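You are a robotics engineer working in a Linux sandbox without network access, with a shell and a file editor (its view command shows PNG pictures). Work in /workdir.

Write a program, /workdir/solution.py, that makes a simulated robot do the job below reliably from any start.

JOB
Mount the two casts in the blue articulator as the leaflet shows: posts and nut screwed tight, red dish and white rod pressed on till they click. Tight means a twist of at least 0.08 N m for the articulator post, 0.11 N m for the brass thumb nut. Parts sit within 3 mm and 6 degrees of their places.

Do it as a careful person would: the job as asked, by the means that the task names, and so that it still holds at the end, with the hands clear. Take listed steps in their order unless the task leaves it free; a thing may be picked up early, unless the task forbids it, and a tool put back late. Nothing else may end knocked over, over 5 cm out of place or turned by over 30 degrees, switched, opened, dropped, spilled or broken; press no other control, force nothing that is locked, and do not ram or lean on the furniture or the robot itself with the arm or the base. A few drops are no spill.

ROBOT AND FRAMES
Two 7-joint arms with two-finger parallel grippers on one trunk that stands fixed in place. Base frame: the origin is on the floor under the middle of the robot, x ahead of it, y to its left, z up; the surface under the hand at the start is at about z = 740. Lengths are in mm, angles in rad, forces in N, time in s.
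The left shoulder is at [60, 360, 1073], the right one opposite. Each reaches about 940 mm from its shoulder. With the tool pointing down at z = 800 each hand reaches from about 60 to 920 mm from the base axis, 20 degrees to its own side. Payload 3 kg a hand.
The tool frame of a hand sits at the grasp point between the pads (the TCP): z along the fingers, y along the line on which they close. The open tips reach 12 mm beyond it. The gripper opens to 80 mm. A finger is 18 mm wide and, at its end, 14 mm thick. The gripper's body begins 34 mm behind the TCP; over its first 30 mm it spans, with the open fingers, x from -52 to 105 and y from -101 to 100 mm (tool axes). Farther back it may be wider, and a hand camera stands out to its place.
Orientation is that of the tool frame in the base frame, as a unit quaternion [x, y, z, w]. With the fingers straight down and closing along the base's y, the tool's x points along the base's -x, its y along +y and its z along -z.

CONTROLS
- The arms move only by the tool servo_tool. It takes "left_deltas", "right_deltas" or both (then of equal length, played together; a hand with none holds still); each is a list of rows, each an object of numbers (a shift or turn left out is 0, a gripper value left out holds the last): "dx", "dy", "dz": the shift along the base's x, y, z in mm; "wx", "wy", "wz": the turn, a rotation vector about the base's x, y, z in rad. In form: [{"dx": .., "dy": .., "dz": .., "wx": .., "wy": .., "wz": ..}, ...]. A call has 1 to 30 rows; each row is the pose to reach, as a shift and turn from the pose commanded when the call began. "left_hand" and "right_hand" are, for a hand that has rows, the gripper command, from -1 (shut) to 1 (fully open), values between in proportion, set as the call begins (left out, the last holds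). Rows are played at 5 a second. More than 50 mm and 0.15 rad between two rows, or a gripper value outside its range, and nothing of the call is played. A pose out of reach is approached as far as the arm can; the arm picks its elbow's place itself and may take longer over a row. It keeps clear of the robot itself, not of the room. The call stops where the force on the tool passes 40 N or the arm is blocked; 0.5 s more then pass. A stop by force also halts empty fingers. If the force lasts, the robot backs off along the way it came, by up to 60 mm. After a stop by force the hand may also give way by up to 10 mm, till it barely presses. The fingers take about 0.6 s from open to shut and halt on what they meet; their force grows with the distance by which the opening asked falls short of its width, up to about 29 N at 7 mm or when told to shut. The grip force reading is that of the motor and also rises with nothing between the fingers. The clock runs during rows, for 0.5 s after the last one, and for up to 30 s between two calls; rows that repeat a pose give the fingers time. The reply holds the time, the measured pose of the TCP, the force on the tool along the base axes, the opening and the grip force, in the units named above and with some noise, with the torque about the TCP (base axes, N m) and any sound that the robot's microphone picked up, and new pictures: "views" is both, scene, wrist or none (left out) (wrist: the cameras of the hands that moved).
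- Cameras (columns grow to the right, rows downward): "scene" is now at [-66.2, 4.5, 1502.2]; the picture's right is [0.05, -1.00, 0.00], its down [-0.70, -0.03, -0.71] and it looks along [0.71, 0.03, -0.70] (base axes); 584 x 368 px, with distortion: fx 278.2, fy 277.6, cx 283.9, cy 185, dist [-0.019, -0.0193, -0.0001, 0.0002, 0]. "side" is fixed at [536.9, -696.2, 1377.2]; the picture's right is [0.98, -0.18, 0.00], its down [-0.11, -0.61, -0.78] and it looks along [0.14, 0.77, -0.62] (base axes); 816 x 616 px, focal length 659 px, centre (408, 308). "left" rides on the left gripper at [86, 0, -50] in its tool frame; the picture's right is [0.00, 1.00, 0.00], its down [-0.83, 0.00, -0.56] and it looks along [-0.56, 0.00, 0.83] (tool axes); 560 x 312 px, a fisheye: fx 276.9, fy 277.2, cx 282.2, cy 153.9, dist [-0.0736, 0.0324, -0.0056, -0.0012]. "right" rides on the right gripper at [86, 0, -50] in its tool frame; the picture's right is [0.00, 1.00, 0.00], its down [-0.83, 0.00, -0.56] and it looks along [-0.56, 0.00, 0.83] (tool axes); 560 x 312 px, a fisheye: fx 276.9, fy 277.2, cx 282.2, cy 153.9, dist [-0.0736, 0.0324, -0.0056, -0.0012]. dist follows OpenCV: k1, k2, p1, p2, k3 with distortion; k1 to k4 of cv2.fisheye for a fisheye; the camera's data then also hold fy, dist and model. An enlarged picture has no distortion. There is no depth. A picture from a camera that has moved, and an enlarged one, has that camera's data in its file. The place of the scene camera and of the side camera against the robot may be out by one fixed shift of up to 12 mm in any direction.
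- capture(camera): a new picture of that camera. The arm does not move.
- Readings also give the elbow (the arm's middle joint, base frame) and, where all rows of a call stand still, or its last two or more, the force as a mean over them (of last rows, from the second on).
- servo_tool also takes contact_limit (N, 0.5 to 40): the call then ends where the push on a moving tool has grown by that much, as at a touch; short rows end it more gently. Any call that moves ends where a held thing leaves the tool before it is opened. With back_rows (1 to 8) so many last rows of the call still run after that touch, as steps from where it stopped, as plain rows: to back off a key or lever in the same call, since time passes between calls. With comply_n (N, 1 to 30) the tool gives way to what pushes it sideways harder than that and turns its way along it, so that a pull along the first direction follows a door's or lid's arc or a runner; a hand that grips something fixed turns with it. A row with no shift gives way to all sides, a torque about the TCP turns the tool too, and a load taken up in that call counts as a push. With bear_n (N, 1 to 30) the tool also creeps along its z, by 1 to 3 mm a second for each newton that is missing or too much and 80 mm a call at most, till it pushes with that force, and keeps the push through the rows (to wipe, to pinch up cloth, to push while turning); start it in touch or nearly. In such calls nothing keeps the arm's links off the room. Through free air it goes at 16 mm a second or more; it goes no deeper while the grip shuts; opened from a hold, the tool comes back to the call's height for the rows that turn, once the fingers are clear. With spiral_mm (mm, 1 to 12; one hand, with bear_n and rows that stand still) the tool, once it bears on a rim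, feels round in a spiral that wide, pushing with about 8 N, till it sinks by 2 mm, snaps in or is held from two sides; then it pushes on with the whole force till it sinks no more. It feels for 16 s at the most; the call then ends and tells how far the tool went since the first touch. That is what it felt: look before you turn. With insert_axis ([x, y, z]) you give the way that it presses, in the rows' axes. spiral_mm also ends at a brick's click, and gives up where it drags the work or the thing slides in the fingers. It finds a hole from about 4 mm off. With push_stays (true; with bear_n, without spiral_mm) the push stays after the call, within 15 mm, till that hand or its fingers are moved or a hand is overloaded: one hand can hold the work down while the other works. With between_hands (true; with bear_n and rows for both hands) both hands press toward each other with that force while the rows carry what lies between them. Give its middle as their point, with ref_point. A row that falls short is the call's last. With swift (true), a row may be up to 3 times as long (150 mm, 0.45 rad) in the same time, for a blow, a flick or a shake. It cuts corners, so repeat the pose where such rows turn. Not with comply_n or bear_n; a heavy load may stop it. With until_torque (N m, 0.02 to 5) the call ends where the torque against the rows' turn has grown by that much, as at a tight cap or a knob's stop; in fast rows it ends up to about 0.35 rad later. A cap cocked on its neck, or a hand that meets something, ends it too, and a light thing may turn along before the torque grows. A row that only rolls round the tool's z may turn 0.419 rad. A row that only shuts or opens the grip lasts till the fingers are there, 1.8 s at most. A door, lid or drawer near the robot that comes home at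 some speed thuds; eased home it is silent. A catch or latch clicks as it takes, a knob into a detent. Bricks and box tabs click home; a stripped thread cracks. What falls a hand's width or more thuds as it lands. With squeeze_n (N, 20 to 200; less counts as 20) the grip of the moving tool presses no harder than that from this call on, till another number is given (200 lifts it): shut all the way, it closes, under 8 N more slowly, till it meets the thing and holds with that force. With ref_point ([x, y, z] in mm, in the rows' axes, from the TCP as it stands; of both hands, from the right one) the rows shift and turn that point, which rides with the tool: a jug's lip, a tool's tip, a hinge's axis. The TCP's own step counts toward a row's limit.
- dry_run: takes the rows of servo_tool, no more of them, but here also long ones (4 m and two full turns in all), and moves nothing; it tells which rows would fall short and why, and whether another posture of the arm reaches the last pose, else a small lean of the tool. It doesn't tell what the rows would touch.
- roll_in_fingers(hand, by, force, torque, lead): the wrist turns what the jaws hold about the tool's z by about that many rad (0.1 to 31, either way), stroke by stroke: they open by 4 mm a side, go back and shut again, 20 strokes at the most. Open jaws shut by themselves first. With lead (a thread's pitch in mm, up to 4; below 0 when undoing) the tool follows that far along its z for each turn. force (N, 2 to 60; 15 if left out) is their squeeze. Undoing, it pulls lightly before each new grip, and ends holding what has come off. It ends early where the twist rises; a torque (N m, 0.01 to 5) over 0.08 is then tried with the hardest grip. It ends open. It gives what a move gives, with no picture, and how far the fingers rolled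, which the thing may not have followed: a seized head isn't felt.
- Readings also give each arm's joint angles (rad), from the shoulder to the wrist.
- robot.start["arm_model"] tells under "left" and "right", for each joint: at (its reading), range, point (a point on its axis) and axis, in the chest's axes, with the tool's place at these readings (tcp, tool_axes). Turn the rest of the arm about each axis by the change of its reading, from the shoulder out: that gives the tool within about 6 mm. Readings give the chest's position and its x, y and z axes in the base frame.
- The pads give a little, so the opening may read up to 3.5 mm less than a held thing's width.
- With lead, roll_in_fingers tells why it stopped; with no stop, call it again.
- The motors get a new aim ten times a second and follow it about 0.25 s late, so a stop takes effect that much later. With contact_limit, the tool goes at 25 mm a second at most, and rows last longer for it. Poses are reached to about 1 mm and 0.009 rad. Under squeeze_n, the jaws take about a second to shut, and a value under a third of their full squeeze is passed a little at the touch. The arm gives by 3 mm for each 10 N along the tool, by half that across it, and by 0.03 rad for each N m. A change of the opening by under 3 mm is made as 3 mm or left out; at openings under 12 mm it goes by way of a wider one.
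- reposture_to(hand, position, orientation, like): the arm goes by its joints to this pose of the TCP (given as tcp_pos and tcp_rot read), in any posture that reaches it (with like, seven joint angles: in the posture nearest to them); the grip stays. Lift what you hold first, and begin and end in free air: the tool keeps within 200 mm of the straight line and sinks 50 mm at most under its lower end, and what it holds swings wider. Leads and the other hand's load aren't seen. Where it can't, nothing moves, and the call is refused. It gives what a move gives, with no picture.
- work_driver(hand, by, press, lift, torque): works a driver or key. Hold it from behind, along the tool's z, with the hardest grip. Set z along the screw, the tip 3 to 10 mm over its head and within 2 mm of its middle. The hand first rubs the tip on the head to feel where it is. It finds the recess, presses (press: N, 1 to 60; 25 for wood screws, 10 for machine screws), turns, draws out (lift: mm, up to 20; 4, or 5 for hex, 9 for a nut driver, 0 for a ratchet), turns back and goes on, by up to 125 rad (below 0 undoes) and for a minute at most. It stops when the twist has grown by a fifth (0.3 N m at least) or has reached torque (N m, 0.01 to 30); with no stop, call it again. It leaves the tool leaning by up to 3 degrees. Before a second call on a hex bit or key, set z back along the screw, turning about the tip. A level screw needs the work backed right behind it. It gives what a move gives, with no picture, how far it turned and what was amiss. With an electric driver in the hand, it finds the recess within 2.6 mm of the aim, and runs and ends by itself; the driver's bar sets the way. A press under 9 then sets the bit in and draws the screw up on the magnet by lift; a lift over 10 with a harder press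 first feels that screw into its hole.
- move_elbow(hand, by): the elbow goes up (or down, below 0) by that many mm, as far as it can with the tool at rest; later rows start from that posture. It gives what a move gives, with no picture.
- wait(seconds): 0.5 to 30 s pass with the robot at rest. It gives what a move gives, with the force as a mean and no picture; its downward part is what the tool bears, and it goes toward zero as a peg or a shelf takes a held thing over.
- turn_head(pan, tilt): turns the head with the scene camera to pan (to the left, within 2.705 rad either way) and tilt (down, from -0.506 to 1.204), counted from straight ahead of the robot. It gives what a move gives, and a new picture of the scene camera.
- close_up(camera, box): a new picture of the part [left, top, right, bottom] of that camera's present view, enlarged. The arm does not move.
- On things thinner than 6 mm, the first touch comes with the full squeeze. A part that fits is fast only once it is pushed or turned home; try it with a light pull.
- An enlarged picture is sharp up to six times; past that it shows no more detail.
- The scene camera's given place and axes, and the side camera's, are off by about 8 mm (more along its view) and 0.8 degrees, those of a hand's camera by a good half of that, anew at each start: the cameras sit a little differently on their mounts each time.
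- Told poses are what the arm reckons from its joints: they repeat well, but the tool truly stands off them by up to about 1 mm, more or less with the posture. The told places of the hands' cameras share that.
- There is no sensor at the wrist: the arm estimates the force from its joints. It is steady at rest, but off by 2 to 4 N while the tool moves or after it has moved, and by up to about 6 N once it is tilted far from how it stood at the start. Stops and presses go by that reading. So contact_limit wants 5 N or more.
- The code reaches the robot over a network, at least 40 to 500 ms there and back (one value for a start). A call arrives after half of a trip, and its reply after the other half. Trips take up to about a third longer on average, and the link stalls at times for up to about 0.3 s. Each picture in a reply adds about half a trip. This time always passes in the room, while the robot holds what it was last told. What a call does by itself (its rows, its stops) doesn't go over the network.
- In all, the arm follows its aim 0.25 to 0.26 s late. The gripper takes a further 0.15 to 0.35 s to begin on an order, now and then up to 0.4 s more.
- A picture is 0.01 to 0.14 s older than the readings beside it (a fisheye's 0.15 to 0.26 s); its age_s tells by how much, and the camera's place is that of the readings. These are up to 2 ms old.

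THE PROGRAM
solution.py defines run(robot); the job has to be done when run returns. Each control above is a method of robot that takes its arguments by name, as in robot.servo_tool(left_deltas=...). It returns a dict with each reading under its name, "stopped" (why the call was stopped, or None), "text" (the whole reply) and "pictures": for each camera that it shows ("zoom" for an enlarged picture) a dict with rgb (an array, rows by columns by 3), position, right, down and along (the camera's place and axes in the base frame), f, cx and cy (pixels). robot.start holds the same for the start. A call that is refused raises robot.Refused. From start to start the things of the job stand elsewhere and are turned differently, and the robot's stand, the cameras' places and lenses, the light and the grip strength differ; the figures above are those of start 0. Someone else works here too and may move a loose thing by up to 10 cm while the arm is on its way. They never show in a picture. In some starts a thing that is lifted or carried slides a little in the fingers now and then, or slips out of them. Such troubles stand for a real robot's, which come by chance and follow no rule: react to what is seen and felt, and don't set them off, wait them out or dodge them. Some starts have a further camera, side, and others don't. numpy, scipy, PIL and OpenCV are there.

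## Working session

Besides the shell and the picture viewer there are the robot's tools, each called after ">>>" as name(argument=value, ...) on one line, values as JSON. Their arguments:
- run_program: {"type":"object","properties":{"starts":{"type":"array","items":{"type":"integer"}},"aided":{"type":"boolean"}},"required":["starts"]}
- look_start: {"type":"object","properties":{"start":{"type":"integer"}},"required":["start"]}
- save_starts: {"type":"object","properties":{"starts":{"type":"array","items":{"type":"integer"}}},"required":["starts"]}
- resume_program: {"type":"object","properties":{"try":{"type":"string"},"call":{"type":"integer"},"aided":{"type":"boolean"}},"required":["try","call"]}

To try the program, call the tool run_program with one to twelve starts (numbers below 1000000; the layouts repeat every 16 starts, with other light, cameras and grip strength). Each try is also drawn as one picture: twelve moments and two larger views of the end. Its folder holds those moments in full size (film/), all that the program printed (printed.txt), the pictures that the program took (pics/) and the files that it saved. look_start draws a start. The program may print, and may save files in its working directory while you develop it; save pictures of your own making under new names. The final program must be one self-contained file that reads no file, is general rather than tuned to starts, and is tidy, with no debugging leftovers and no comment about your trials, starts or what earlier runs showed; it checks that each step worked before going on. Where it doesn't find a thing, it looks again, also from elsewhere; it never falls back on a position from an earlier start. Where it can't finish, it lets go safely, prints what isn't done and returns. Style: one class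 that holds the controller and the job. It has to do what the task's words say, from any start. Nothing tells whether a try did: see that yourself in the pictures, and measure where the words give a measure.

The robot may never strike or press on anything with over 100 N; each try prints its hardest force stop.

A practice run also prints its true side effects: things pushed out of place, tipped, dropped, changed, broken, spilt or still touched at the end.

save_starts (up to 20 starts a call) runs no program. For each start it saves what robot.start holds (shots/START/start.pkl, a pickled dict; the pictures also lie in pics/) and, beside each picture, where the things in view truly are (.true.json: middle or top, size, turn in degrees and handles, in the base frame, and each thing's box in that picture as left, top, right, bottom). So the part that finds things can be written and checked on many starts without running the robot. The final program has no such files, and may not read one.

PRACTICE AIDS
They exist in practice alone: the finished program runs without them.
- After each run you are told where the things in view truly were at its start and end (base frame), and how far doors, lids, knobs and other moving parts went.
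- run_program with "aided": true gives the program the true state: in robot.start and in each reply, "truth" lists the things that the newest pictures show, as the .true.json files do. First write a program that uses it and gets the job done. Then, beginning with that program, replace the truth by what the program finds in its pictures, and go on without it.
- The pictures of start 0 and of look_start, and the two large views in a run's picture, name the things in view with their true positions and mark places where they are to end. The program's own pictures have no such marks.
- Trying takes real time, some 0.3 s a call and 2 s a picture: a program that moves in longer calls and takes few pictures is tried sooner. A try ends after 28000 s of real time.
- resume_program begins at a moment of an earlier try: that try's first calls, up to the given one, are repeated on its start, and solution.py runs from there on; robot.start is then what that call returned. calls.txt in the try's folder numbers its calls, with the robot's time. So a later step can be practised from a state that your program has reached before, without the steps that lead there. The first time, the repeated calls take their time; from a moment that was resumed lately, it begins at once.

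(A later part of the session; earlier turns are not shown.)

```bash
cd /workdir && cat src/plan.py
```

```text
# ---------------------------------------------------------------- planning

STAND_OFF, HOVER = 45.0, 10.0
CORNERS = np.array([(i, j, k) for i in (0, 1) for j in (0, 1) for k in (0, 1)])
SLOPES = [pitch(half + slope) @ DOWN for half in (0, 180) for slope in (0, 10, -10, 22, -22, 35, -35, 46, -46, 57, -57, 68, -68, 80, -80, 90)]


def surroundings(things, clutter):
    """What a hand has to keep clear of: points on the things, and the boards that raise the ground."""
    clouds, boards = [clutter], []
    for thing in things:
        model = MODELS[thing.kind]
        points = model.coarse
        if thing.kind in BOARDS:
            boards.append((inv(thing.pose), model.high[:2]))
            points = points[(points[:, 2] > 9) | (np.abs(points[:, :2]) > model.high[:2] - 2).any(1)]
        clouds.append(carry(thing.pose, points))
    return Record(points=np.concatenate(clouds), boards=boards, hazards={})


def ground(world, points):
    height = np.full(np.shape(points)[:-1], TABLE)
    for into, half in world.boards:
        height = np.where((np.abs(carry(into, points)[..., :2]) < half).all(-1), TABLE + 8, height)
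    return height


def nearby(world, point, radius):
    near = np.linalg.norm((world.points - point)[:, :2], axis=1) < radius
    return Record(points=world.points[near], boards=world.boards, hazards=world.hazards)


def box_gaps(world, where, boxes, most=25.0):
    """How far each box at a pose is from the things, and how far from the ground."""
    corners = carry(where, boxes[:, CORNERS, np.arange(3)])
    over = (corners[..., 2] - ground(world, corners)).min(1)
    points = carry(inv(where), world.points[world.points[:, 2] > corners[..., 2].min() - most])
    points = points[((points > boxes.min((0, 1)) - most) & (points < boxes.max((0, 1)) + most)).all(1)]
    outside = np.maximum(np.maximum(boxes[:, :1] - points, points - boxes[:, 1:]), 0)
    return np.sqrt(np.einsum("bpi,bpi->bp", outside, outside).min(1, initial=most ** 2)), over


def wrist_gap(world, hand, tool):
    wrist = shoulder(hand) + posture(hand, tool)[0]
    if wrist[2] > TABLE + 260:
        return 100.0
    return np.linalg.norm(world.points - wrist, axis=1).min(initial=wrist[2] - TABLE) - 75


def clearance(world, hand, tool, opening, load=None):
    """The smallest gap round a hand and the part that it holds."""
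    gaps = [*box_gaps(world, tool, hand_boxes(opening)), [wrist_gap(world, hand, tool)]]
    if load:
        model = MODELS[load.kind]
        gaps += box_gaps(world, tool @ load.held, np.array([(model.low, model.high)]))
    return np.concatenate(gaps).min()


def hazard(world, hand, tool, opening):
    """The cost of how near a hand comes to things; infinite where it would touch."""
    case = (opening, *tool[:3].round(2).flat)
    if case not in world.hazards:
        gaps, over = box_gaps(world, tool, hand_boxes(opening), 12.0)
        touching = gaps.min() < 0.9 or over.min() < 1.2
        world.hazards[case] = np.inf if touching else (3 / gaps - 3 / 12).sum() + 8 / gaps[6:].min() - 8 / 12 + 1 / over.min()
    if np.isfinite(world.hazards[case]) and tilts(tool) > 20 and wrist_gap(world, hand, tool) < 5:
        return np.inf
    return world.hazards[case]


def grounded(world, tools):
    """Which tool poses have the hand in the ground."""
    corners = hand_boxes(12)[:, CORNERS[1::2], np.arange(3)].reshape(-1, 3)
    return (tools[..., 2, :3] @ corners.T).min(-1) + tools[..., 2, 3] < ground(world, tools[..., :3, 3]) - 8


def settled(kind, where, world):
    """A measured pose, set level on the ground where it nearly is; a round part is turned to have its y level."""
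    floor = float(ground(world, where[:3, 3]))
    if lean(where) < 4 and abs(where[2, 3] - floor) < 3 and kind != "guide pin":
        return pose((*where[:2, 3], floor)) @ spin(heading(where) if PERIOD[kind] else 0)
    if PERIOD[kind] == 0 and lean(where) > 4:
        return where @ spin(np.arctan2(where[2, 1], where[2, 0]) / DEG)
    return where


def tilts(tools):
    return np.arccos(np.clip(-tools[..., 2, 2], -1, 1)) / DEG


def grasps(kind, where):
    """The ways to pinch a part that lies at a pose: the tool in the part's axes, the width and a cost."""
    found = []
    for one in GRIPS[kind]:
        for slope in SLOPES:
            tool = one.at @ slope
            up = where[2, :3] @ tool[:3, :3]
            if up[2] < -0.3 and abs(up[1]) < 0.75:
                ways = [up] + ([tool[2, :3], unit(up + tool[2, :3])] if 15 < lean(where) < 80 else [])
                for shift in [np.zeros(3)] + [way * (lift, 0, lift) for way in ways for lift in (4, 7, 9)]:
                    if abs(shift[0]) < 6.6:
                        shifted = tool.copy()
                        shifted[:3, 3] += tool[:3, :3] @ shift
                        found.append(Record(tool=shifted, width=one.width, cost=one.cost + 0.15 * norm(shift) + 4 * abs(up[1])))
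    return found


def approaches(part, width):
    """Openings with which to go over a part, how far off its middle (the fingers then slide it over), and a cost."""
    ways = [(min(width + 16, 80), 0, 0), (width + 9, 0, 1)]
    if part.kind in ("bow", "dish", "nut", "black plate") and lean(part.pose) < 8:
        ways += [(width + 2 * abs(aside) + 11, aside, 2 + abs(aside) / 6) for aside in (-7, 7, -14, 14)]
    return [way for way in ways if way[0] <= 80]


def plan_carry(part, goals, before, after, hands=tuple(SIDES), limit=40.0, near=None):
    """The best hand, grasp and goal by which to carry a part from one world into another, or None."""
    options = grasps(part.kind, part.pose)
    if not options:
        return None
    tools = np.array([option.tool for option in options])
    picks, puts = part.pose @ tools, np.array(goals)[:, None] @ tools
    cost = np.array([option.cost for option in options]) + (tilts(picks) / 30) ** 2 + tilts(puts) / 10
    cost += (3 - np.einsum("gnij,nij->gn", puts[..., :3, :3], picks[:, :3, :3])) / 8
    cost[(tilts(puts) > 75) | grounded(before, picks) | grounded(after, puts)] = np.inf
    if near is not None:
        cost += 3 * (np.einsum("nij,ij->n", picks[:, :3, :3], near[:3, :3]) < 2.985)
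    for tool in part.failed:
        cost += 6 * (np.einsum("nij,ij->n", picks[:, :3, :3], tool[:3, :3]) > 2.8)
    cost = np.array([cost + strain(hand, picks) + strain(hand, puts) for hand in hands])
    before, after = nearby(before, part.pose[:3, 3], 300), nearby(after, goals[0][:3, 3], 300)
    best, at_pick = None, {}
    for h, g, n in zip(*np.unravel_index(np.argsort(cost, axis=None)[:20000], cost.shape)):
        if cost[h, g, n] > limit:
            break
        hand, width = hands[h], options[n].width
        if (h, n) not in at_pick:
            at_pick[h, n] = min((hazard(before, hand, picks[n] @ pose((0, aside, 0)), opening) + extra, opening, aside)
                                for opening, aside, extra in approaches(part, width))
        risk, opening, aside = at_pick[h, n]
        if cost[h, g, n] + 0.6 * risk > limit:
            continue
        risk += hazard(after, hand, puts[g, n], width + 9)
        if cost[h, g, n] + risk < (best.cost if best else limit):
            best = Record(part=part, hand=hand, grasp=options[n].tool, width=width, opening=opening, aside=aside,
                          goal=goals[g], cost=cost[h, g, n] + risk)
            limit = cost[h, g, n] + 0.6 * risk
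    return best


def alike(kind, goal):
    """The poses in which a part is in a goal just as well."""
    return [goal @ spin(turn) for turn in range(0, 360, PERIOD[kind] or 30)]


def free_spots(room, area, world, radius):
    """Some places, the roomiest and handiest first, where a part of this radius can be set down."""
    space = cv2.distanceTransform(np.pad(room, 1).astype(np.uint8), cv2.DIST_L2, 3)[1:-1:8, 1:-1:8] * GRID
    places = level(np.argwhere(space > radius + 12)[:, ::-1] * 8 * GRID + area[0], TABLE)
    places[:, 2] = ground(world, places)
    tall = thinned(world.points[world.points[:, 2] > TABLE + 45], 15)
    elbow_room = np.linalg.norm(places[:, None, :2] - tall[:, :2], axis=2).min(1, initial=130)
    reach = np.array([np.linalg.norm((places - shoulder(hand))[:, :2], axis=1) for hand in SIDES])
    merit = elbow_room + np.minimum(space[space > radius + 12], 70) - 0.4 * np.abs(reach.min(0) - 650)
    merit -= 0.15 * np.maximum(reach.max(0) - 760, 0)
    spots = []
    for place in places[np.argsort(-merit)]:
        if len(spots) < 6 and all(norm(place - other) > 90 for other in spots):
            spots.append(place)
    return spots


def resting(kind, spot, lying):
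    """The poses in which a part can be left on a spot: upright, and a slender one also on its side."""
    model = MODELS[kind]
    turns = [] if kind == "guide pin" else [spin(yaw) for yaw in range(0, 360, 30)]
    if lying and kind in ("rod", "post", "guide pin"):
        turns += [spin(yaw) @ pitch(90) @ spin(roll) for yaw in range(0, 360, 45) for roll in range(0, 360, 30)]
    return [pose(spot - (*carry(turn, model.middle)[:2], carry(turn, model.coarse)[:, 2].min())) @ turn for turn in turns]


def plan_relay(part, seat, before, after, later, spots):
    """The best carry to a free spot from which the part can later be brought to its seat, or None."""
    model, best = MODELS[part.kind], None
    ways = [0] if part.kind != "guide pin" else []
    if part.kind in ("rod", "post", "guide pin") and lean(part.pose) > 45:
        ways.append(90)
    for spot in spots:
        for tilt in ways:
            for yaw in range(0, 360 if tilt else PERIOD[part.kind] or 1, 45):
                turned = spin(yaw) @ pitch(tilt)
                rest = pose(spot - (*carry(turned, model.middle)[:2], carry(turned, model.coarse)[:, 2].min())) @ turned
                there = Record(kind=part.kind, pose=rest, failed=[])
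                limit = best.total if best else 50.0
                first = plan_carry(part, alike(part.kind, rest), before, after, limit=limit - 2)
                second = first and plan_carry(there, alike(part.kind, seat), later, later, limit=limit - first.cost)
                if second:
                    best, first.total = first, first.cost + second.cost
        if best and best.total < 20:
            break
    return best


def seats(frame):
    """Where every part belongs on a frame at this pose."""
    places = {"frame": frame}
    for one in STEPS:
        places[one.name] = places[one.base] @ one.place
    return places


def upright_tool(hand, point, roll=0.0):
    """The tool straight down at a point, rolled so far from the middle of its range."""
    tool = pose(point) @ DOWN
    return pose(point) @ spin(roll - posture(hand, tool)[2]) @ DOWN


SCREW_GRIP = {"post": (75.0, 21.0), "nut": (15.0, 27.2)}


def plan_screwing(kind, seat, world):
    """The cost of turning a part full circle on its seat from straight above, and the better hand for it."""
    height, width = SCREW_GRIP[kind]
    point = seat[:3, 3] + height * UP
    world = nearby(world, point, 160)
    gap = min(box_gaps(world, pose(point) @ spin(turn) @ DOWN, hand_boxes(width + 10)[6:])[0].min() for turn in range(0, 360, 10))
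    return min((float(strain(hand, upright_tool(hand, point))) + 12 / (gap + 0.5), hand) for hand in SIDES)


def plan_pull(frame, world, free):
    """How far to draw the frame toward its front so that the hands can screw the parts on."""
    costs = {}
    for distance in range(0, 140, 10):
        moved = frame @ pose((-distance, 0, 0))
        outline = carry(moved, MODELS["frame"].coarse)
        if distance and not free(outline[outline[:, 2] < TABLE + 8]).all():
            break
        places = seats(moved)
        turning = [plan_screwing(one.kind, places[one.name], world)[0] for one in STEPS if one.twist]
        costs[distance] = np.minimum(turning, 1000).sum() + distance / 40 + 2 * (distance > 0)
    return min(costs, key=costs.get)


def parking(hand):
    return pose((620, 520 * SIDES[hand], TABLE + 270)) @ DOWN


def vantage(point, distance, azimuth, slope):
    """A tool pose whose camera looks at a point, heading by azimuth and so many degrees off the vertical."""
    turn = spin(azimuth) @ pitch(15 - 0.9 * slope) @ DOWN
    eye = point + distance * (spin(azimuth) @ pitch(-slope))[:3, 2]
    return pose(eye - carry(turn, CAMERA[:3, 3])) @ turn


def plan_look(hand, part, radius, earlier, neighbours, slope, world, scenery, load):
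    """A free tool pose near its neighbours from which a part is seen well, and otherwise than in the earlier views."""
    model = MODELS[part.kind]
    point = carry(part.pose, model.middle)
    cases = [(max(1.5 * radius, 180) + farther, azimuth, off) for farther in (0, 50, 110, 180)
             for azimuth in range(0, 360, 20) for off in (8, 22, 36, 50)]
    tools = np.array([vantage(point, *case) for case in cases])
    eyes = (tools @ CAMERA)[:, :3, 3]
    cost = strain(hand, tools) + np.array([distance / 60 + abs(off - slope) / 20 for distance, _, off in cases])
    for tool in neighbours:
        cost += np.linalg.norm(tools[:, :3, 3] - tool[:3, 3], axis=1) / 500
        cost += np.sqrt(np.maximum(3 - np.einsum("nij,ij->n", tools[:, :3, :3], tool[:3, :3]), 0)) / 2
    for view in earlier:
        apart = np.arccos(np.clip(unit(eyes - point) @ unit(view.eye - point), -1, 1)) / DEG
        cost += np.maximum(50 - apart, 0) / 5
    samples = carry(part.pose, model.coarse[::len(model.coarse) // 60 + 1])
    scenery = [(m, inv(p)) for m, p in scenery if norm(carry(p, m.middle) - point) < m.radius + 150 and p[2, 3] + m.high[2] > point[2]]
    world, best = nearby(world, point, 520), (np.inf, None)
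    for n in np.argsort(cost):
        if cost[n] >= best[0]:
            break
        hidden = np.zeros(len(samples), bool)
        for other, into in scenery + ([(MODELS[load.kind], inv(tools[n] @ load.held))] if load else []):
            hidden |= shadowed(other, carry(into, samples), carry(into, eyes[n]))
        if cost[n] + 8 * hidden.mean() < best[0] and clearance(world, hand, tools[n], 80, load) > 22:
            best = (cost[n] + 8 * hidden.mean(), tools[n])
    return best[1]


def route(world, hand, start, goal, opening, load=None):
    """Waypoints from start to goal that keep a hand and its load clear: straight, or up and over."""
    def gap(a, b):
        local = nearby(world, (a[:3, 3] + b[:3, 3]) / 2, norm(a[:3, 3] - b[:3, 3]) / 2 + 300)
        return min(clearance(local, hand, tool, opening, load) for tool in stations(hand, a, b, 20))

    if gap(start, goal) > 18:
        return [goal]
    for height in np.arange(max(start[2, 3], goal[2, 3]), TABLE + 400, 20):
        high = [pose((0, 0, height - tool[2, 3])) @ tool for tool in (start, goal)]
        high = [tool if np.isfinite(strain(hand, tool)) else within_reach(hand, tool) for tool in high]
        if gap(*high) > 18:
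            break
    return high + [goal]
```

```bash
cd /workdir && cat src/parts.py src/arm.py
```

```text
# ---------------------------------------------------------------- the parts
# Each has its origin in the middle of its underside, z up and x toward the articulator's back.

def peg(x, y, radius, low, high):
    return lathe([(radius, low), (radius, high - 1), (radius - 0.8, high)], x, y, 24)


def bore(x, radius, low, high):
    return lathe([(radius, low), (radius, high)], x, 0, 24)


def key(low, high, wide=(18, 30), narrow=(15, 27)):
    """The tapered block by which a plate and a cast meet; wide at the height `low`."""
    rings = np.array([level(oblong(*wide), low), level(oblong(*narrow), high)])
    return rings if low < high else rings[::-1]


def arch(angles, offset):
    normal = unit(np.c_[-np.cos(angles) / 53, np.sin(angles) / 29.2])
    return np.c_[27.9 - 53 * np.cos(angles), 29.2 * np.sin(angles)] + normal * offset


def band(sweep, *sections):
    """A solid along the dental arch from (outer offset, inner offset, height) sections."""
    angles = np.linspace(sweep, -sweep, 14)
    return np.array([level(np.r_[arch(angles, a), arch(angles[::-1], b)], z) for a, b, z in sections])


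def cast_solids(colour, teeth_up):
    angles = np.arange(32) * np.pi / 16
    circle = np.c_[np.cos(angles), np.sin(angles)].round(9)
    plaster = np.sign(circle) * np.abs(circle) ** (2 / 3) * (24.2, 26.2)
    base = mirrored([(-31, 0), (-20.2, -23.5), (6.7, -33.6), (20.2, -30.3), (26.1, -21.7)])
    solids = [(prism(plaster, 0, 15), "white"), (prism(base, 15, 27.4), colour),
              (band(1.17, (5.9, -5.9, 27.4), (3.8, -3.8, 36.2)), colour)]
    for place in np.arange(14) - 6.5:
        r = 2.65 + 2.15 * (abs(place) - 0.5) / 6
        tooth = lathe([(0.85 * r, 36.2), (r, 38), (r, 40.1), (0.64 * r, 42.7)], *arch(np.array([0.18 * place]), 0)[0], 12)
        solids.append((tooth, colour))
    if teeth_up:
        return solids
    turned = [((rings * (1, 1, -1) + (0, 0, 43))[::-1], role) for rings, role in solids]
    return turned + [(key(43, 37.5, (18.8, 30.8), (16, 28)), "pit")]


def frame_solids():
    outline = rounded(mirrored([(-89.6, -24), (28.6, -72), (89.6, -72)]), [10, 0, 10, 10, 0, 10])
    pegs = [(-68, 0, 3, 18, 26), (-12, 0, 2.7, 18, 25.5), (24, 0, 2.7, 18, 25.5)]
    pegs += [(70, y, 4, 18, 30.5) for y in (-55, 55)]
    return [(prism(outline, 4.5, 17.6), "blue")] + [(peg(*p), "steel") for p in pegs]


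def bow_solids():
    outline = rounded(mirrored([(-90, -14), (49, -20), (49, -70), (79, -70)]), [4, 0, 4, 4, 4, 4, 0, 4])
    return ([(prism(outline, 12, 22), "blue"), (lathe([(9.6, 22), (9.6, 34)], -74), "steel"),
             (peg(48, 0, 2.6, 22, 32), "steel"), (bore(-74, 4.4, 12, 34), "hole")]
            + [(prism(oblong(27.5, 28, 0, 64.2, y), 0, 12), "black") for y in (-55, 55)]
            + [(bore(x, 3.3, 12, 22), "hole") for x in (-18, 0, 18)])


def post_solids():
    ball = [(7.6 * np.cos(a), 97.3 + 7.6 * np.sin(a)) for a in np.linspace(-55, 88, 12) * DEG]
    return [(lathe([(10, 0), (10, 40)]), "steel"), (lathe([(10.8, 40), (10.8, 70)]), "black"),
            (lathe([(10, 70), (10, 74), (4.8, 85)] + ball), "steel")]


SOLIDS = {
    "frame": frame_solids(),
    "post": post_solids(),
    "black plate": [(prism(oblong(52, 52, 10), 0, 8), "black"), (key(8, 13), "black"),
                    (bore(-18, 3.5, 0, 8), "hole"), (bore(18, 3.5, 0, 8), "hole")],
    "dish": [(lathe([(16, 0), (16, 13)]), "red"), (lathe([(13, 10), (13, 13)]), "pit")],
    "lower cast": cast_solids("yellow", True),
    "bite record": [(band(1.22, (8.35, 5.8, 0), (8.35, 4, 3.5), (8.35, 4, 6.5), (8.35, 5.8, 10)), "purple"),
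                    (band(1.22, (-5.8, -8.35, 0), (-4, -8.35, 3.5), (-4, -8.35, 6.5), (-5.8, -8.35, 10)), "purple"),
                    (band(1.22, (4, -4, 3.5), (4, -4, 6.5)), "purple")],
    "upper cast": cast_solids("green", False),
    "orange plate": [(key(5, 0), "orange"), (prism(oblong(52, 52, 10), 5, 13), "orange"), (peg(0, 0, 3, 13, 34), "steel"),
                     (peg(-18, 0, 2.8, 13, 20.5), "steel"), (peg(18, 0, 2.8, 13, 20.5), "steel")],
    "bow": bow_solids(),
    "nut": [(lathe([(7, 0), (7, 3.5)]), "brass"), (lathe([(13.6, 3.5), (13.6, 13.2), (12.9, 14)]), "brass"), (bore(0, 3.3, 0, 14), "hole")],
    "rod": [(lathe([(7, 0), (7, 40), (4, 44)]), "white")],
    "guide pin": [(lathe([(0.8, 0), (4, 7), (4, 123)]), "steel"), (lathe([(8, 123), (8, 140), (7, 141)]), "black")],
}
BOARDS = {
    "cast board": [(prism(oblong(190, 270), 0, 8), "grey")],
    "parts board": [(prism(oblong(190, 260), 0, 8), "wood"), (prism(oblong(10, 60, 0, -40, -55), 8, 20), "wood"),
                    (peg(-55, 35, 2.6, 8, 16), "wood"), (lathe([(11, 8), (11, 50)], 28, 52), "wood")],
}
PIN_HOLDER = (28, 52, 8)
MODELS = {kind: build(solids) for kind, solids in SOLIDS.items()}
MODELS.update({kind: build(solids, spacing=4, cell=1.0) for kind, solids in BOARDS.items()})

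# After how many degrees about its z a part looks the same; 0 for a round one.
PERIOD = {**dict.fromkeys(MODELS, 360), "black plate": 180, "orange plate": 180, "cast board": 180,
          **dict.fromkeys(("post", "dish", "nut", "rod", "guide pin"), 0)}


def grip(point, bearings, width, cost=0.0):
    """Pinches at a point of a part; each bearing turns the line of closing away from the part's y."""
    return [Record(at=pose(point) @ spin(bearing + half), width=width, cost=cost) for bearing in bearings for half in (0, 180)]


def arch_grip(angle):
    """Pinches across the bite record; the inner pad bridges the hollow of the arch."""
    radius = np.hypot(53 * np.sin(angle), 29.2 * np.cos(angle)) ** 3 / (53 * 29.2) - 8.35
    bridge = min(40 / radius, 4.8)
    middle, outer = arch(np.array([angle, angle]), np.array([[-bridge / 2], [1.0]]))
    return grip((*middle, 5.5), [np.arctan2(*(outer - middle)[::-1]) / DEG + 90], 16.7 + bridge, 2 * abs(angle))


AROUND = range(0, 180, 15)
GRIPS = {
    "frame": grip((-68, 0, 23.3), [90], 6),
    "post": grip((0, 0, 74), AROUND, 21) + grip((0, 0, 56), AROUND, 21.6, 1),
    "black plate": grip((0, 0, 5), [0, 90], 52),
    "dish": grip((0, 0, 7), AROUND, 32),
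    "lower cast": grip((-2.5, 0, 22), [90], 57) + grip((6.7, 0, 22), [0], 67, 4),
    "bite record": [one for angle in (0, 0.45, -0.45, 0.72, -0.72, 1.0, -1.0) for one in arch_grip(angle)],
    "upper cast": grip((0, 0, 35), [0], 52.4) + grip((0, 0, 35), [90], 48.4, 0.3),
    "orange plate": grip((0, 0, 10.3), [0, 90], 52),
    "bow": [one for x in (26, 36, 14, 2, -10) for one in grip((x, 0, 18), [0], 36.3 + x / 11.6, abs(x - 26) / 4)]
           + grip((64, 32, 18), [90], 30, 10) + grip((64, -32, 18), [90], 30, 10),
    "nut": grip((0, 0, 8.6), AROUND, 27.2),
    "rod": [one for z in (29, 35, 22, 9) for one in grip((0, 0, z), AROUND, 14, abs(z - 29) / 15)]
           + [Record(at=pose((0, 0, 22), (way * 90 * DEG, 0, 0)), width=44, cost=2) for way in (-1, 1)],
    "guide pin": grip((0, 0, 131), AROUND, 16) + grip((0, 0, 100), AROUND, 8, 4),
}


def step(name, kind, base, place, depth, proud=2.5, twist=0.0, click=False):
    """A part's place in the axes of its base, how deep it goes on there, how far it may stand proud
    once it has engaged, and how it is made fast."""
    return Record(name=name, kind=kind, base=base, place=pose(place), depth=depth, proud=proud, twist=twist, click=click)


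STEPS = [
    step("left post", "post", "frame", (70, 55, 18), 12.5, 8.5, twist=0.13),
    step("right post", "post", "frame", (70, -55, 18), 12.5, 8.5, twist=0.13),
    step("black plate", "black plate", "frame", (6, 0, 18), 7.5),
    step("red dish", "dish", "frame", (-68, 0, 18), 8, 4.5, click=True),
    step("lower cast", "lower cast", "black plate", (0, 0, 8), 5),
    step("bite record", "bite record", "lower cast", (0, 0, 39.3), 4),
    step("upper cast", "upper cast", "bite record", (0, 0, 6.2), 4),
    step("orange plate", "orange plate", "upper cast", (0, 0, 38), 5.5),
    step("bow", "bow", "orange plate", (0, 0, 1.3), 22),
    step("nut", "nut", "bow", (0, 0, 22), 11, 8.8, twist=0.17),
    step("white rod", "rod", "bow", (48, 0, 22), 10, 6, click=True),
    step("guide pin", "guide pin", "bow", (-74, 0, -82.8), 116.8, 108),
]
STEP_NAMED = {one.name: one for one in STEPS}
# ---------------------------------------------------------------- the robot's build

SIDES = {"left": 1, "right": -1}
SHOULDER = np.array([60.0, 360.0, 1073.0])
UPPER_ARM, FOREARM, WRIST_OFFSET, WRIST_TO_TCP, FOREARM_DIP = 326.6, 392.8, 88.0, 207.0, 12.1 * DEG
STRETCH = 700.0
EASY_JOINTS = [0.0, 0.3, 0.0, 1.9, 0.0, 0.9, 0.0]
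DOWN = pose(turn=np.diag([-1.0, 1.0, -1.0]))
CAMERA = pose((86.2, 0, -50.4)) @ pitch(-34.2) @ spin(90)


def shoulder(hand):
    return SHOULDER * (1, SIDES[hand], 1)


def posture(hand, tools):
    """For tool poses: the wrist's place from the shoulder, its bend, and the hand's roll from mid-range."""
    axis = tools[..., :3, 2]
    flange = tools[..., :3, 3] - WRIST_TO_TCP * axis - shoulder(hand)
    level_out = np.cross(axis, unit(np.cross(UP, flange)))
    out = unit(level_out)
    for _ in range(3):
        wrist = flange - WRIST_OFFSET * out
        span = np.linalg.norm(wrist, axis=-1, keepdims=True)
        dip = np.arccos(np.clip((span ** 2 + FOREARM ** 2 - UPPER_ARM ** 2) / (2 * span * FOREARM), -1, 1)) + FOREARM_DIP
        line = wrist / span
        forearm = line * np.cos(dip) - unit(UP - line * line[..., 2:]) * np.sin(dip)
        across = forearm - axis * dot(forearm, axis)[..., None]
        out = unit(across + level_out * np.maximum(0.35 - dot(across, level_out), 0)[..., None])
    bend = np.arctan2(dot(across, unit(level_out)), dot(forearm, axis)) / DEG
    ahead = -tools[..., :3, 0]
    roll = np.arctan2(dot(np.cross(ahead, out), axis), dot(ahead, out)) / DEG
    return wrist, bend, wrap(roll + 45 * SIDES[hand])


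def strain(hand, tools):
    """The cost of the arm's posture at tool poses; infinite where it has none."""
    wrist, bend, roll = posture(hand, tools)
    span = np.linalg.norm(wrist, axis=-1)
    cost = (np.maximum(span - 650, 0) / 25) ** 2 + (np.maximum(480 - span, 0) / 40) ** 2
    cost = cost + (np.maximum(np.abs(roll) - 100, 0) / 40) ** 2 + (np.maximum(np.abs(bend - 65) - 60, 0) / 15) ** 2
    return np.where((span < STRETCH + 5) & (span > 380) & (np.abs(roll) < 152) & (np.abs(bend - 65) < 85), cost, np.inf)


def within_reach(hand, tool):
    """The tool pose, drawn toward the shoulder as far as it is out of easy reach."""
    for _ in range(3):
        excess = max(norm(posture(hand, tool)[0]) - STRETCH + 15, 0)
        tool = pose(unit((shoulder(hand) - tool[:3, 3]) * (1, 1, 0)) * excess) @ tool
    return tool


def stations(hand, start, goal, pace):
    """Tool poses from start to goal, turning the way round that the hand's roll allows."""
    ends = []
    for tool in (start, goal):
        tilt = swing(-UP, tool[:3, 2])
        arm = tool[:3, 3] - shoulder(hand)
        rough = np.arctan2(arm[1], arm[0]) / DEG + posture(hand, tool)[2] - 45 * SIDES[hand]
        yaw = rough + wrap(heading(pose(turn=-tilt) @ tool @ DOWN) - rough)
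        ends.append(np.r_[tool[:3, 3], tilt[:2], yaw * DEG])
    way = ends[1] - ends[0]
    count = int(max(norm(way[:3]) / pace, norm(way[3:]) / 0.09)) + 1
    mixed = ends[0] + way * np.arange(1, count + 1)[:, None] / count
    return [pose(m[:3], (m[3], m[4], 0)) @ spin(m[5] / DEG) @ DOWN for m in mixed]


def hand_boxes(opening):
    """Boxes (low corner, high corner) that hold the hand and all it passes through as it moves along its z."""
    half = opening / 2
    finger = np.array([[(-9, half, -34), (9, half + wide, tip)] for wide, tip in ((15, 12), (21, -8), (26, -21))])
    body = [[(back, -wide, -250), (front, wide, end)] for back, front, wide, end in (
        (-22, 22, 102.5, -32.5), (-26, 26, 102.5, -68), (-32, 32, 55, -58), (-54, 0, 19, -45),
        (75, 111, 16, -47), (0, 80, 12, -65), (-36, 36, 89, -102), (-47, 47, 40, -100))]
    return np.r_[finger, np.sort(finger * (1, -1, 1), axis=1), body]


def finger_solids():
    """The finger on the tool's +y side, with its pad at y = 0."""
    sections = ((-34, 11, 26), (-10, 5, 17), (-7, 0, 15), (10, 0, 14.5))
    return [(np.array([level(oblong(18, far - near, 0, 0, (near + far) / 2), z) for z, near, far in sections]), "black")]


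def finger_lines(opening):
    """Samples (place, direction) of the crisp edges of both fingers, in the tool's axes."""
    ends = np.array([[(9.15, 9.49, -4.35), (9.15, 9.49, 6.65)], [(9.15, 14.43, -4.35), (9.15, 14.43, 6.65)],
                     [(9.15, 2, 9.52), (9.15, 8.5, 9.52)], [(-7.45, 2, -6.13), (-7.45, 7, -6.13)],
                     [(-6, 8.06, -6.13), (8, 8.06, -6.13)]]) + (0, opening / 2, 0)
    ends = np.r_[ends, ends * (1, -1, 1)]
    way = ends[:, 1:] - ends[:, :1]
    places = ends[:, :1] + way * np.linspace(0, 1, 10)[:, None]
    return places.reshape(-1, 3), np.repeat(unit(way[:, 0]), 10, axis=0)


FINGER = build(finger_solids(), cell=1.0)
PALM = build([(prism(oblong(44, 202), -100, -34), "white")], spacing=6, cell=2.0)
```

```bash
cd /workdir && cat src/sight.py src/find.py
```

```text
# ---------------------------------------------------------------- pictures

def told_pose(picture):
    u, _, v = np.linalg.svd(np.c_[picture["right"], picture["down"], picture["along"]])
    return pose(picture["position"], u @ v)


def make_view(picture, lens, opening=None):
    """An enlarged picture with its camera. The lens holds that camera's calibration."""
    return Record(rgb=picture["rgb"], f=picture["f"], centre=np.array([picture["cx"], picture["cy"]]) - 0.5,
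                  told=told_pose(picture), eye=np.array(picture["position"]), lens=lens, opening=opening, carried=[], cache={})


def eye_pose(view):
    return view.told @ view.lens.mount


def project(view, points):
    local = carry(inv(eye_pose(view)), points)
    return local[..., :2] / np.maximum(local[..., 2:], 1.0) * view.f + view.centre, local


def cast_rays(view, pixels, height):
    """Where the rays through these pixels meet a level plane."""
    eye = eye_pose(view)
    rays = np.c_[(np.atleast_2d(pixels) - view.centre) / view.f, np.ones(len(np.atleast_2d(pixels)))] @ eye[:3, :3].T
    return eye[:3, 3] + rays * (height - eye[2, 3]) / np.minimum(rays[:, 2:], -1e-3)


def fisheye_box(picture, centre, half):
    """The box of a fisheye picture whose enlargement shows the square centre +- half of the unit image plane."""
    rays = np.array([[centre[0] - half, centre[1]], [centre[0] + half, centre[1]], centre], float)
    matrix = np.array([[picture["f"], 0, picture["cx"]], [0, picture["fy"], picture["cy"]], [0, 0, 1]])
    left, right, middle = cv2.fisheye.distortPoints(rays[None], matrix, np.array(picture["dist"], float))[0]
    height, width = picture["rgb"].shape[:2]
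    row = np.clip(middle[1], 4, height - 4)
    return [int(round(v)) for v in (np.clip(left[0], 0, width - 40), row - 4, np.clip(right[0], 40, width), row + 4)]


def own_hand(view):
    """The (model, pose) pairs of the hand that carries the camera, and of what it holds."""
    if view.opening is None:
        return []
    tool = view.told @ inv(CAMERA)
    return view.carried + [(PALM, tool)] + [(FINGER, tool @ spin(turn) @ pose((0, view.opening / 2, 0))) for turn in (0, 180)]


def smoothed(view, stride=1):
    """The picture, blurred to suit samples so many pixels apart."""
    if stride not in view.cache:
        view.cache[stride] = cv2.GaussianBlur(view.rgb, (0, 0), 0.8 * stride)
    return view.cache[stride]


def sample(view, pixels, stride=1):
    flat = pixels.reshape(len(pixels), -1, 2).astype(np.float32)
    rgb = cv2.remap(smoothed(view, stride), flat, None, cv2.INTER_LINEAR, borderMode=cv2.BORDER_REPLICATE)
    return rgb.reshape(pixels.shape[:-1] + (3,)) * view.lens.gain.astype(np.float32)


def in_picture(view, pixels, margin=2):
    return ((pixels > margin) & (pixels < np.array(view.rgb.shape[1::-1]) - 1 - margin)).all(-1)


def likeness(rgb, colour):
    """From 0 to 1: how well pixels match a colour, given by its name or as indices into COLOURS."""
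    row = np.array(COLOURS[colour] if isinstance(colour, str) else np.array(list(COLOURS.values()))[colour], np.float32)
    mean_a, mean_b, spread_a, spread_b, link, dark, bright = np.moveaxis(row, -1, 0)
    logs = np.log(rgb + 12)
    a, b = (logs[..., 0] - logs[..., 1] - mean_a) / spread_a, (logs[..., 2] - logs[..., 1] - mean_b) / spread_b
    value = rgb.max(-1)
    distance = (a * a + b * b - 2 * link * a * b) / (1 - link * link) + ((value - np.clip(value, dark, bright)) / 12) ** 2
    return 1 / (1 + (distance / 5) ** 3)


# ---------------------------------------------------------------- fitting shapes to edges

def edges_near(view, places, along, reach, outward=None, colour=None):
    """For points on edges: the picture's edges up to `reach` mm to either side, with their strengths."""
    pixels, local = project(view, places)
    keep = in_picture(view, pixels) & (local[:, 2] > 20)
    if keep.sum() < 4:
        return None
    pixels, local, places = pixels[keep], local[keep], places[keep]
    size = local[:, 2] / view.f
    tangent = (project(view, places + 0.1 * along[keep])[0] - pixels) * 10
    normal = unit(tangent)[:, ::-1] * (1, -1)
    if outward is not None:
        normal *= np.where(dot(project(view, places + outward[keep])[0] - pixels, normal) < 0, -1, 1)[:, None]
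    stride = int(min(np.ceil(reach / np.median(size) / 8), 8))
    count = int(np.clip(np.ceil(reach / np.median(size) / stride), 3, 12))
    steps = np.arange(-count - 2, count + 3) * stride
    line = pixels[:, None] + normal[:, None] * steps[:, None]
    strip = sample(view, line[:, None] + unit(tangent)[:, None, None] * stride * np.array([-1, 0, 1])[:, None, None], stride)
    profile = strip.mean(1)
    across = np.linalg.norm(profile[:, 2:] - profile[:, :-2], axis=2)
    askew = np.linalg.norm(strip[:, 2, 2:-2] - strip[:, 0, 2:-2], axis=2)
    before, peak, after = across[:, :-2], across[:, 1:-1], across[:, 2:]
    offset = steps[2:-2] + stride * np.clip(0.5 * (before - after) / np.minimum(before - 2 * peak + after, -1e-3), -0.5, 0.5)
    contrast = np.maximum(peak - askew - 2, 0) / (profile[:, 2:-2].max(2) + 30)
    strength = contrast / (contrast + 0.07) * (peak >= before) * (peak > after) * in_picture(view, line[:, 2:-2])
    if colour is not None:
        match = likeness(profile, colour[keep, None])
        strength *= 0.1 + np.maximum(match[:, :-4], match[:, 1:-3]) * (0.9 - 0.3 * match[:, 4:] * (colour[keep, None] > STEEL))
    pull = np.c_[normal, -dot(normal, local[:, :2]) / local[:, 2]]
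    return Record(keep=keep, offset=offset * size[:, None], strength=strength, size=size, places=places, local=local,
                  pull=pull, length=np.linalg.norm(tangent, axis=1) * size)


def blockers(view, scenery, placed, radius):
    """The (model, pose) pairs that may stand between a camera and a part: the hand itself and the scenery."""
    eye = eye_pose(view)[:3, 3]
    sight = placed - eye
    near = []
    for model, where in list(scenery) + own_hand(view):
        middle = carry(where, model.middle) - eye
        if norm(middle - sight * np.clip(middle @ sight / (sight @ sight), 0, 1)) < model.radius + radius:
            near.append((model, where))
    return near


def model_edges(view, model, where, scenery, reach, every=1):
    """The picture's edges near the visible edges of a model at a pose, or None."""
    others = [(m, inv(p) @ where) for m, p in blockers(view, scenery, carry(where, model.middle), model.radius)]
    index, outline, weight = visible_edges(model, carry(inv(where), eye_pose(view)[:3, 3]), others, every)
    turn = where[:3, :3].T
    found = edges_near(view, carry(where, model.place[index]), model.along[index] @ turn, reach,
                       model.outward[index] @ turn, np.where(outline, model.colour[index], 0))
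    if found:
        found.length *= (model.length[index] * weight)[found.keep] * every
    return found


def body_rows(view, found, pivot):
    """How the edges move across themselves as a body shifts and turns in the axes of a pivot pose."""
    pull = found.pull @ eye_pose(view)[:3, :3].T
    return np.c_[pull @ pivot[:3, :3], np.cross(found.places - pivot[:3, 3], pull) @ pivot[:3, :3]]


def best_step(finds, rows, reach, state, leeway):
    """The step of the unknowns that lays the model's edges on those found, and the share of them that then fit."""
    width = max(f.offset.shape[1] for f in finds)
    offset, strength = (np.concatenate([np.pad(getattr(f, name), ((0, 0), (0, width - f.offset.shape[1]))) for f in finds])
                        for name in ("offset", "strength"))
    length, size = np.concatenate([f.length for f in finds]), np.concatenate([f.size for f in finds])
    share = np.concatenate([f.length * 40 / (f.length.sum() + 80) for f in finds])
    rows = np.concatenate(rows)
    finest = np.hypot(0.7 * size, 0.25)[:, None]
    step = np.zeros(rows.shape[1])
    for part in np.geomspace(0.6, 0.2, 6):
        blur = np.maximum(part * reach, finest)
        vote = strength * np.exp(-0.5 * ((offset - (rows @ step)[:, None]) / blur) ** 2)
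        total = vote.sum(1)
        weight = share * total / (total + 0.15) * np.minimum(total + 0.3, 1) / np.maximum(0.12 * reach, finest[:, 0]) ** 2
        aim = (vote * offset).sum(1) / (total + 1e-9)
        step = np.linalg.solve(rows.T @ (rows * weight[:, None]) + np.diag(leeway ** -2),
                               rows.T @ (weight * aim) - state / leeway ** 2)
    blur = np.maximum(0.2 * reach, 1.3 * finest)
    fitting = (strength * np.exp(-0.5 * ((offset - (rows @ step)[:, None]) / blur) ** 2)).max(1)
    return step, float(fitting @ length / (length.sum() + 10))


def leeway_of(sideways, upward, tilt, turn):
    return np.array([sideways, sideways, upward, tilt * DEG, tilt * DEG, turn * DEG], float)


def fit(model, start, views, scenery, reaches, leeway, pivot=None, every=1):
    """The pose near `start` at which a model fits the views best, and a score from 0 to 1."""
    pivot = pose(carry(start, model.middle)) if pivot is None else pivot
    where, state, score = start, np.zeros(6), 0.0
    for reach in reaches:
        finds = [(view, model_edges(view, model, where, scenery, reach, every)) for view in views]
        finds = [(view, found) for view, found in finds if found]
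        if not finds:
            return start, 0.0
        step, score = best_step([f for _, f in finds], [body_rows(v, f, pivot) for v, f in finds], reach, state, leeway)
        where = pivot @ pose(step[:3], step[3:]) @ inv(pivot) @ where
        pivot = pivot @ pose(step[:3])
        state = state + step
    return where, score


def calibrate(lens, frame, frame_views, finger_views):
    """Finds how a camera sits on its hand from pictures of the frame and of the fingers. Returns the frame and a score."""
    model, state, score = MODELS["frame"], np.zeros(12), 0.0
    leeway = np.r_[leeway_of(20, 5, 0.5, 10), leeway_of(6, 6, 1, 1)]
    for reach, finger_reach in ((24, 0), (16, 0), (8, 0), (4, 0), (2, 0), (2, 4), (2, 2), (1.5, 1), (1.5, 1)):
        finds, rows = [], []
        for view in frame_views + (finger_views if finger_reach else []):
            if any(view is other for other in finger_views):
                places, along = finger_lines(view.opening)
                tool = view.told @ inv(CAMERA)
                found = edges_near(view, carry(tool, places), along @ tool[:3, :3].T, finger_reach)
                body = found and np.zeros((len(found.pull), 6))
            else:
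                found = model_edges(view, model, frame, (), reach)
                body = found and body_rows(view, found, pose(frame[:3, 3]))
            if found:
                finds.append(found)
                rows.append(np.c_[body, -found.pull, -np.cross(found.local, found.pull)])
        if not finds:
            break
        step, score = best_step(finds, rows, max(reach, finger_reach), state, leeway)
        frame, lens.mount, state = nudge(frame, step[:6]), lens.mount @ pose(step[6:9], step[9:]), state + step
    return frame, score


def white_balance(view):
    """Gains that make the hand's own white shell grey."""
    shell = carry(view.told @ inv(CAMERA), [(22, y, z) for y in range(-40, 41, 5) for z in (-44, -47, -50)])
    pixels = project(view, shell)[0]
    white = np.median(sample(view, pixels[in_picture(view, pixels), None], 2).reshape(-1, 3) / view.lens.gain, axis=0)
    return white[1] / white
# ---------------------------------------------------------------- finding things

GRID = 2.0


def tint_picture(view, colours):
    """Two channels: how well each pixel matches one of the colours, and whether it sees past the hand."""
    if colours not in view.cache:
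        clear = np.ones(view.rgb.shape[:2], np.float32)
        for model, where in own_hand(view):
            pixels, local = project(view, carry(where, model.skin))
            cv2.fillConvexPoly(clear, cv2.convexHull(pixels[local[:, 2] > 10].astype(np.int32)), 0)
        rgb = smoothed(view) * view.lens.gain.astype(np.float32)
        view.cache[colours] = np.dstack([np.max([likeness(rgb, c) for c in colours], axis=0) * clear, clear])
    return view.cache[colours]


def plan_views(views, colours, height, area):
    """Each view's tint picture as it falls on a level plane; rows run along y and columns along x."""
    corner, size = area[0], np.ceil((area[1] - area[0]) / GRID).astype(int)
    plane = np.array([[GRID, 0, corner[0]], [0, GRID, corner[1]], [0, 0, height], [0, 0, 1]])
    maps = []
    for view in views:
        lens = np.array([[view.f, 0, view.centre[0]], [0, view.f, view.centre[1]], [0, 0, 1]])
        maps.append(cv2.warpPerspective(tint_picture(view, colours), lens @ inv(eye_pose(view))[:3] @ plane,
                                        tuple(map(int, size)), flags=cv2.INTER_LINEAR | cv2.WARP_INVERSE_MAP))
    return np.array(maps)


def square(middle, half):
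    return np.array([middle[:2] - half, middle[:2] + half])


def stencil(points):
    """A filter that rewards the outline of the points being filled, and its surroundings being empty."""
    half = int(np.linalg.norm(points, axis=1).max() / GRID) + 7
    inside = np.zeros((2 * half + 1,) * 2, np.uint8)
    cells = np.rint(points / GRID).astype(int) + half
    inside[cells[:, 1], cells[:, 0]] = 1
    inside = cv2.morphologyEx(inside, cv2.MORPH_CLOSE, np.ones((3, 3), np.uint8))
    distance = cv2.distanceTransform(1 - inside, cv2.DIST_L2, 3)
    around = (distance > 2) & (distance <= 6)
    return (inside / inside.sum() - 0.7 * around / around.sum()).astype(np.float32)


def rests(kind, unusual):
    """How a part may lie, as (turn, height of its lowest point over the table)."""
    if kind == "frame" or kind in BOARDS:
        return [] if unusual else [(np.eye(4), -0.0)]
    slender = kind in ("post", "rod", "guide pin")
    if not unusual:
        return [(pitch(tilt), 6.0) for tilt in ((0, 90) if slender else (0,))]
    tilts = (20, 70, 110, 180) if slender else (8, 180) if kind == "bow" else (20, 42, 90, 145, 180)
    return [(pitch(tilt) @ spin(way), 2.0) for tilt in tilts
            for way in range(0, 1 if tilt == 180 else PERIOD[kind] or 1, 90 if tilt >= 90 else 45)]


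def guesses(kind, views, area, unusual):
    """For each way in which a part may lie, its rough poses in an area, from its colours alone; the likeliest first."""
    model = MODELS[kind]
    colours = tuple(np.unique(paint_at(model, model.tinted)))
    maps = {}
    for rest, height in rests(kind, unusual):
        rest = pose((0, 0, TABLE + height - carry(rest, model.skin)[:, 2].min())) @ rest
        points = carry(rest, model.tinted)
        middle = points.mean(0)
        layer = 4 * round(middle[2] / 4)
        if layer not in maps:
            tint, cover = np.moveaxis(plan_views(views, colours, layer, area).sum(0), -1, 0)
            maps[layer] = tint / np.maximum(cover, 1.2)
        period = PERIOD[kind] if lean(rest) % 180 < 1 else 360
        turns = int(np.ceil(period * DEG * model.radius / (24 if unusual else 16))) if period else 1
        found = []
        for yaw in np.arange(turns) * period / turns:
            turned = spin(yaw) @ pose(-middle * (1, 1, 0))
            match = cv2.filter2D(maps[layer], -1, stencil(carry(turned, points)[:, :2]), borderType=cv2.BORDER_CONSTANT)
            for _ in range(max(4, 20 // turns)):
                _, best, _, cell = cv2.minMaxLoc(match)
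                if best > 0.12:
                    found.append((best, pose(np.r_[area[0] + np.array(cell) * GRID, 0]) @ turned @ rest))
                cv2.circle(match, cell, 12, 0, -1)
        yield [guess for _, guess in sorted(found, key=lambda one: -one[0])]


def views_of(views, point, most):
    """The views that show a point best."""
    def merit(view):
        pixel, local = project(view, point)
        return local[2] / view.f * (1 + (np.abs(pixel - view.centre).max() / view.centre[0]) ** 4)
    return sorted([view for view in views if in_picture(view, project(view, point)[0], 5)] or views, key=merit)[:most]


def agreement(model, where, views, scenery):
    """From 0 to 1: how much of a model's visible skin has its colour, and how little of its surroundings have."""
    inside, outside = [np.zeros(5)], [np.zeros(5)]
    for view in views:
        eye = carry(inv(where), eye_pose(view)[:3, 3])
        others = [(m, inv(p) @ where) for m, p in blockers(view, scenery, carry(where, model.middle), model.radius)]
        skin = model.tinted[::len(model.tinted) // 400 + 1]
        skin = skin[~shadowed(model, skin + unit(eye - skin), eye)]
        for other, into in others:
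            skin = skin[~shadowed(other, carry(into, skin), carry(into, eye))]
        index, outline, _ = visible_edges(model, eye, others, 2)
        index = index[outline & (model.colour[index] > STEEL)]
        rim = model.place[index] + 4 * model.outward[index]
        free = ~shadowed(model, rim, eye) & ~shadowed(model, rim + 300 * unit(rim - eye), eye)
        for points, colour, into in ((skin, paint_at(model, skin), inside), (rim[free], model.colour[index[free]], outside)):
            pixels = project(view, carry(where, points))[0]
            shown = in_picture(view, pixels)
            if shown.any():
                into.append(likeness(sample(view, pixels[shown, None])[:, 0], colour[shown]))
    return np.sqrt(np.concatenate(inside).mean()) * (1 - 0.6 * np.concatenate(outside).mean())


def judged(kind, start, views, scenery, reaches, leeway, most=4, every=1):
    """A part fitted to the views, with its score by edges and colours together."""
    model = MODELS[kind]
    views = views_of(views, carry(start, model.middle), most)
    where, edges = fit(model, start, views, scenery, reaches, leeway, every=every)
    odds = 0.8 if lean(where) > 120 else 1.0
    return Record(pose=where, edges=edges, score=odds * edges * agreement(model, where, views, scenery))


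def best_fit(kind, starts, views, scenery):
    """Fits many rough poses coarsely and ever fewer of them finely. Returns the best, or None."""
    flat = kind == "frame" or kind in BOARDS
    stages = (((10, 6), 3, 3, 8), ((5, 3), 3, 2, 3), ((3, 2, 1.5), 4, 1, 1))
    fits = []
    for reaches, most, every, keep in stages:
        leeway = leeway_of(6, 1, 0.2, 10) if flat else leeway_of(6, 4, 6, 10)
        fits = sorted((judged(kind, start, views, scenery, reaches, leeway, most, every) for start in starts),
                      key=lambda one: -one.score)[:keep]
        starts = [one.pose for one in fits]
    return fits[0] if fits else None


def find(kind, views, area, scenery, unusual=False):
    """The best pose of a part in an area, away from the things already known there, or None."""
    middle = MODELS[kind].middle
    known = [(carry(where, model.middle), (model.high - model.low)[:2].min() / 2) for model, where in scenery]
    starts = []
    for group in guesses(kind, views, area, unusual):
        places = []
        for guess in group:
            place = carry(guess, middle)
            taken = kind not in BOARDS and any(norm((place - other)[:2]) < size < 40 for other, size in known)
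            if not taken and len(places) < (8 if unusual else 26) and sum(norm(place - p) < 30 for p in places) < 18:
                starts.append(guess)
                places.append(place)
    return best_fit(kind, starts, views, scenery)


def find_any_way(kind, views, area, scenery):
    """Like find, but where the usual ways of lying fit poorly it also tries the part tilted and toppled."""
    usual = find(kind, views, area, scenery)
    if usual and usual.score > 0.28 and abs(wrap(lean(usual.pose), 90)) < 4:
        return usual
    if usual and usual.score > 0.25:
        area = square(carry(usual.pose, MODELS[kind].middle), MODELS[kind].radius + 30)
    other = find(kind, views, area, scenery, unusual=True)
    return other if other and (not usual or other.score > 1.05 * usual.score) else usual


def bare_table(views, area):
    """Masks of an area: where some view shows bare wood, and where something else stands on the table."""
    tint, cover = np.moveaxis(plan_views(views, ("wood",), TABLE, area).max(0), -1, 0)
    wood = cv2.medianBlur((tint > 0.4).astype(np.uint8), 5)
    table = np.zeros_like(wood)
    cv2.fillConvexPoly(table, cv2.convexHull(cv2.findNonZero(wood)), 1)
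    return wood > 0, (table > wood) & (cover > 0.9)


def footprints(things, area, shape, margin):
    mask = np.zeros(shape, np.uint8)
    for thing in things:
        cells = (carry(thing.pose, MODELS[thing.kind].coarse)[:, :2] - area[0]) / GRID
        cv2.fillConvexPoly(mask, cv2.convexHull(np.rint(cells).astype(np.int32)), 1)
    return cv2.distanceTransform(1 - mask, cv2.DIST_L2, 3) * GRID <= margin


def flat_room(wood, area, things):
    """A mask of an area: the bare table and the boards' tops, less their edges and all that stands on them."""
    boards = [thing for thing in things if thing.kind in BOARDS]
    rims = footprints(boards, area, wood.shape, 6)
    room = wood & ~rims | ndimage.binary_erosion(rims, iterations=6)
    for board in boards:
        points = MODELS[board.kind].coarse
        cells = np.rint((carry(board.pose, points[points[:, 2] > 9])[:, :2] - area[0]) / GRID).astype(int)
        room[tuple(np.clip(cells[:, ::-1], 0, np.array(room.shape) - 1).T)] = False
    return room & ~footprints([thing for thing in things if thing.kind not in BOARDS], area, wood.shape, 4)


def clutter_points(mask, area):
    """Points that stand for things of unknown shape, wherever a mask of an area shows any of some size."""
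    mask = cv2.morphologyEx(mask.astype(np.uint8), cv2.MORPH_OPEN, np.ones((9, 9), np.uint8))
    places = np.argwhere(mask[::5, ::5])[:, ::-1] * 5 * GRID + area[0]
    return np.concatenate([level(places, TABLE + z) for z in (25, 75)])
```

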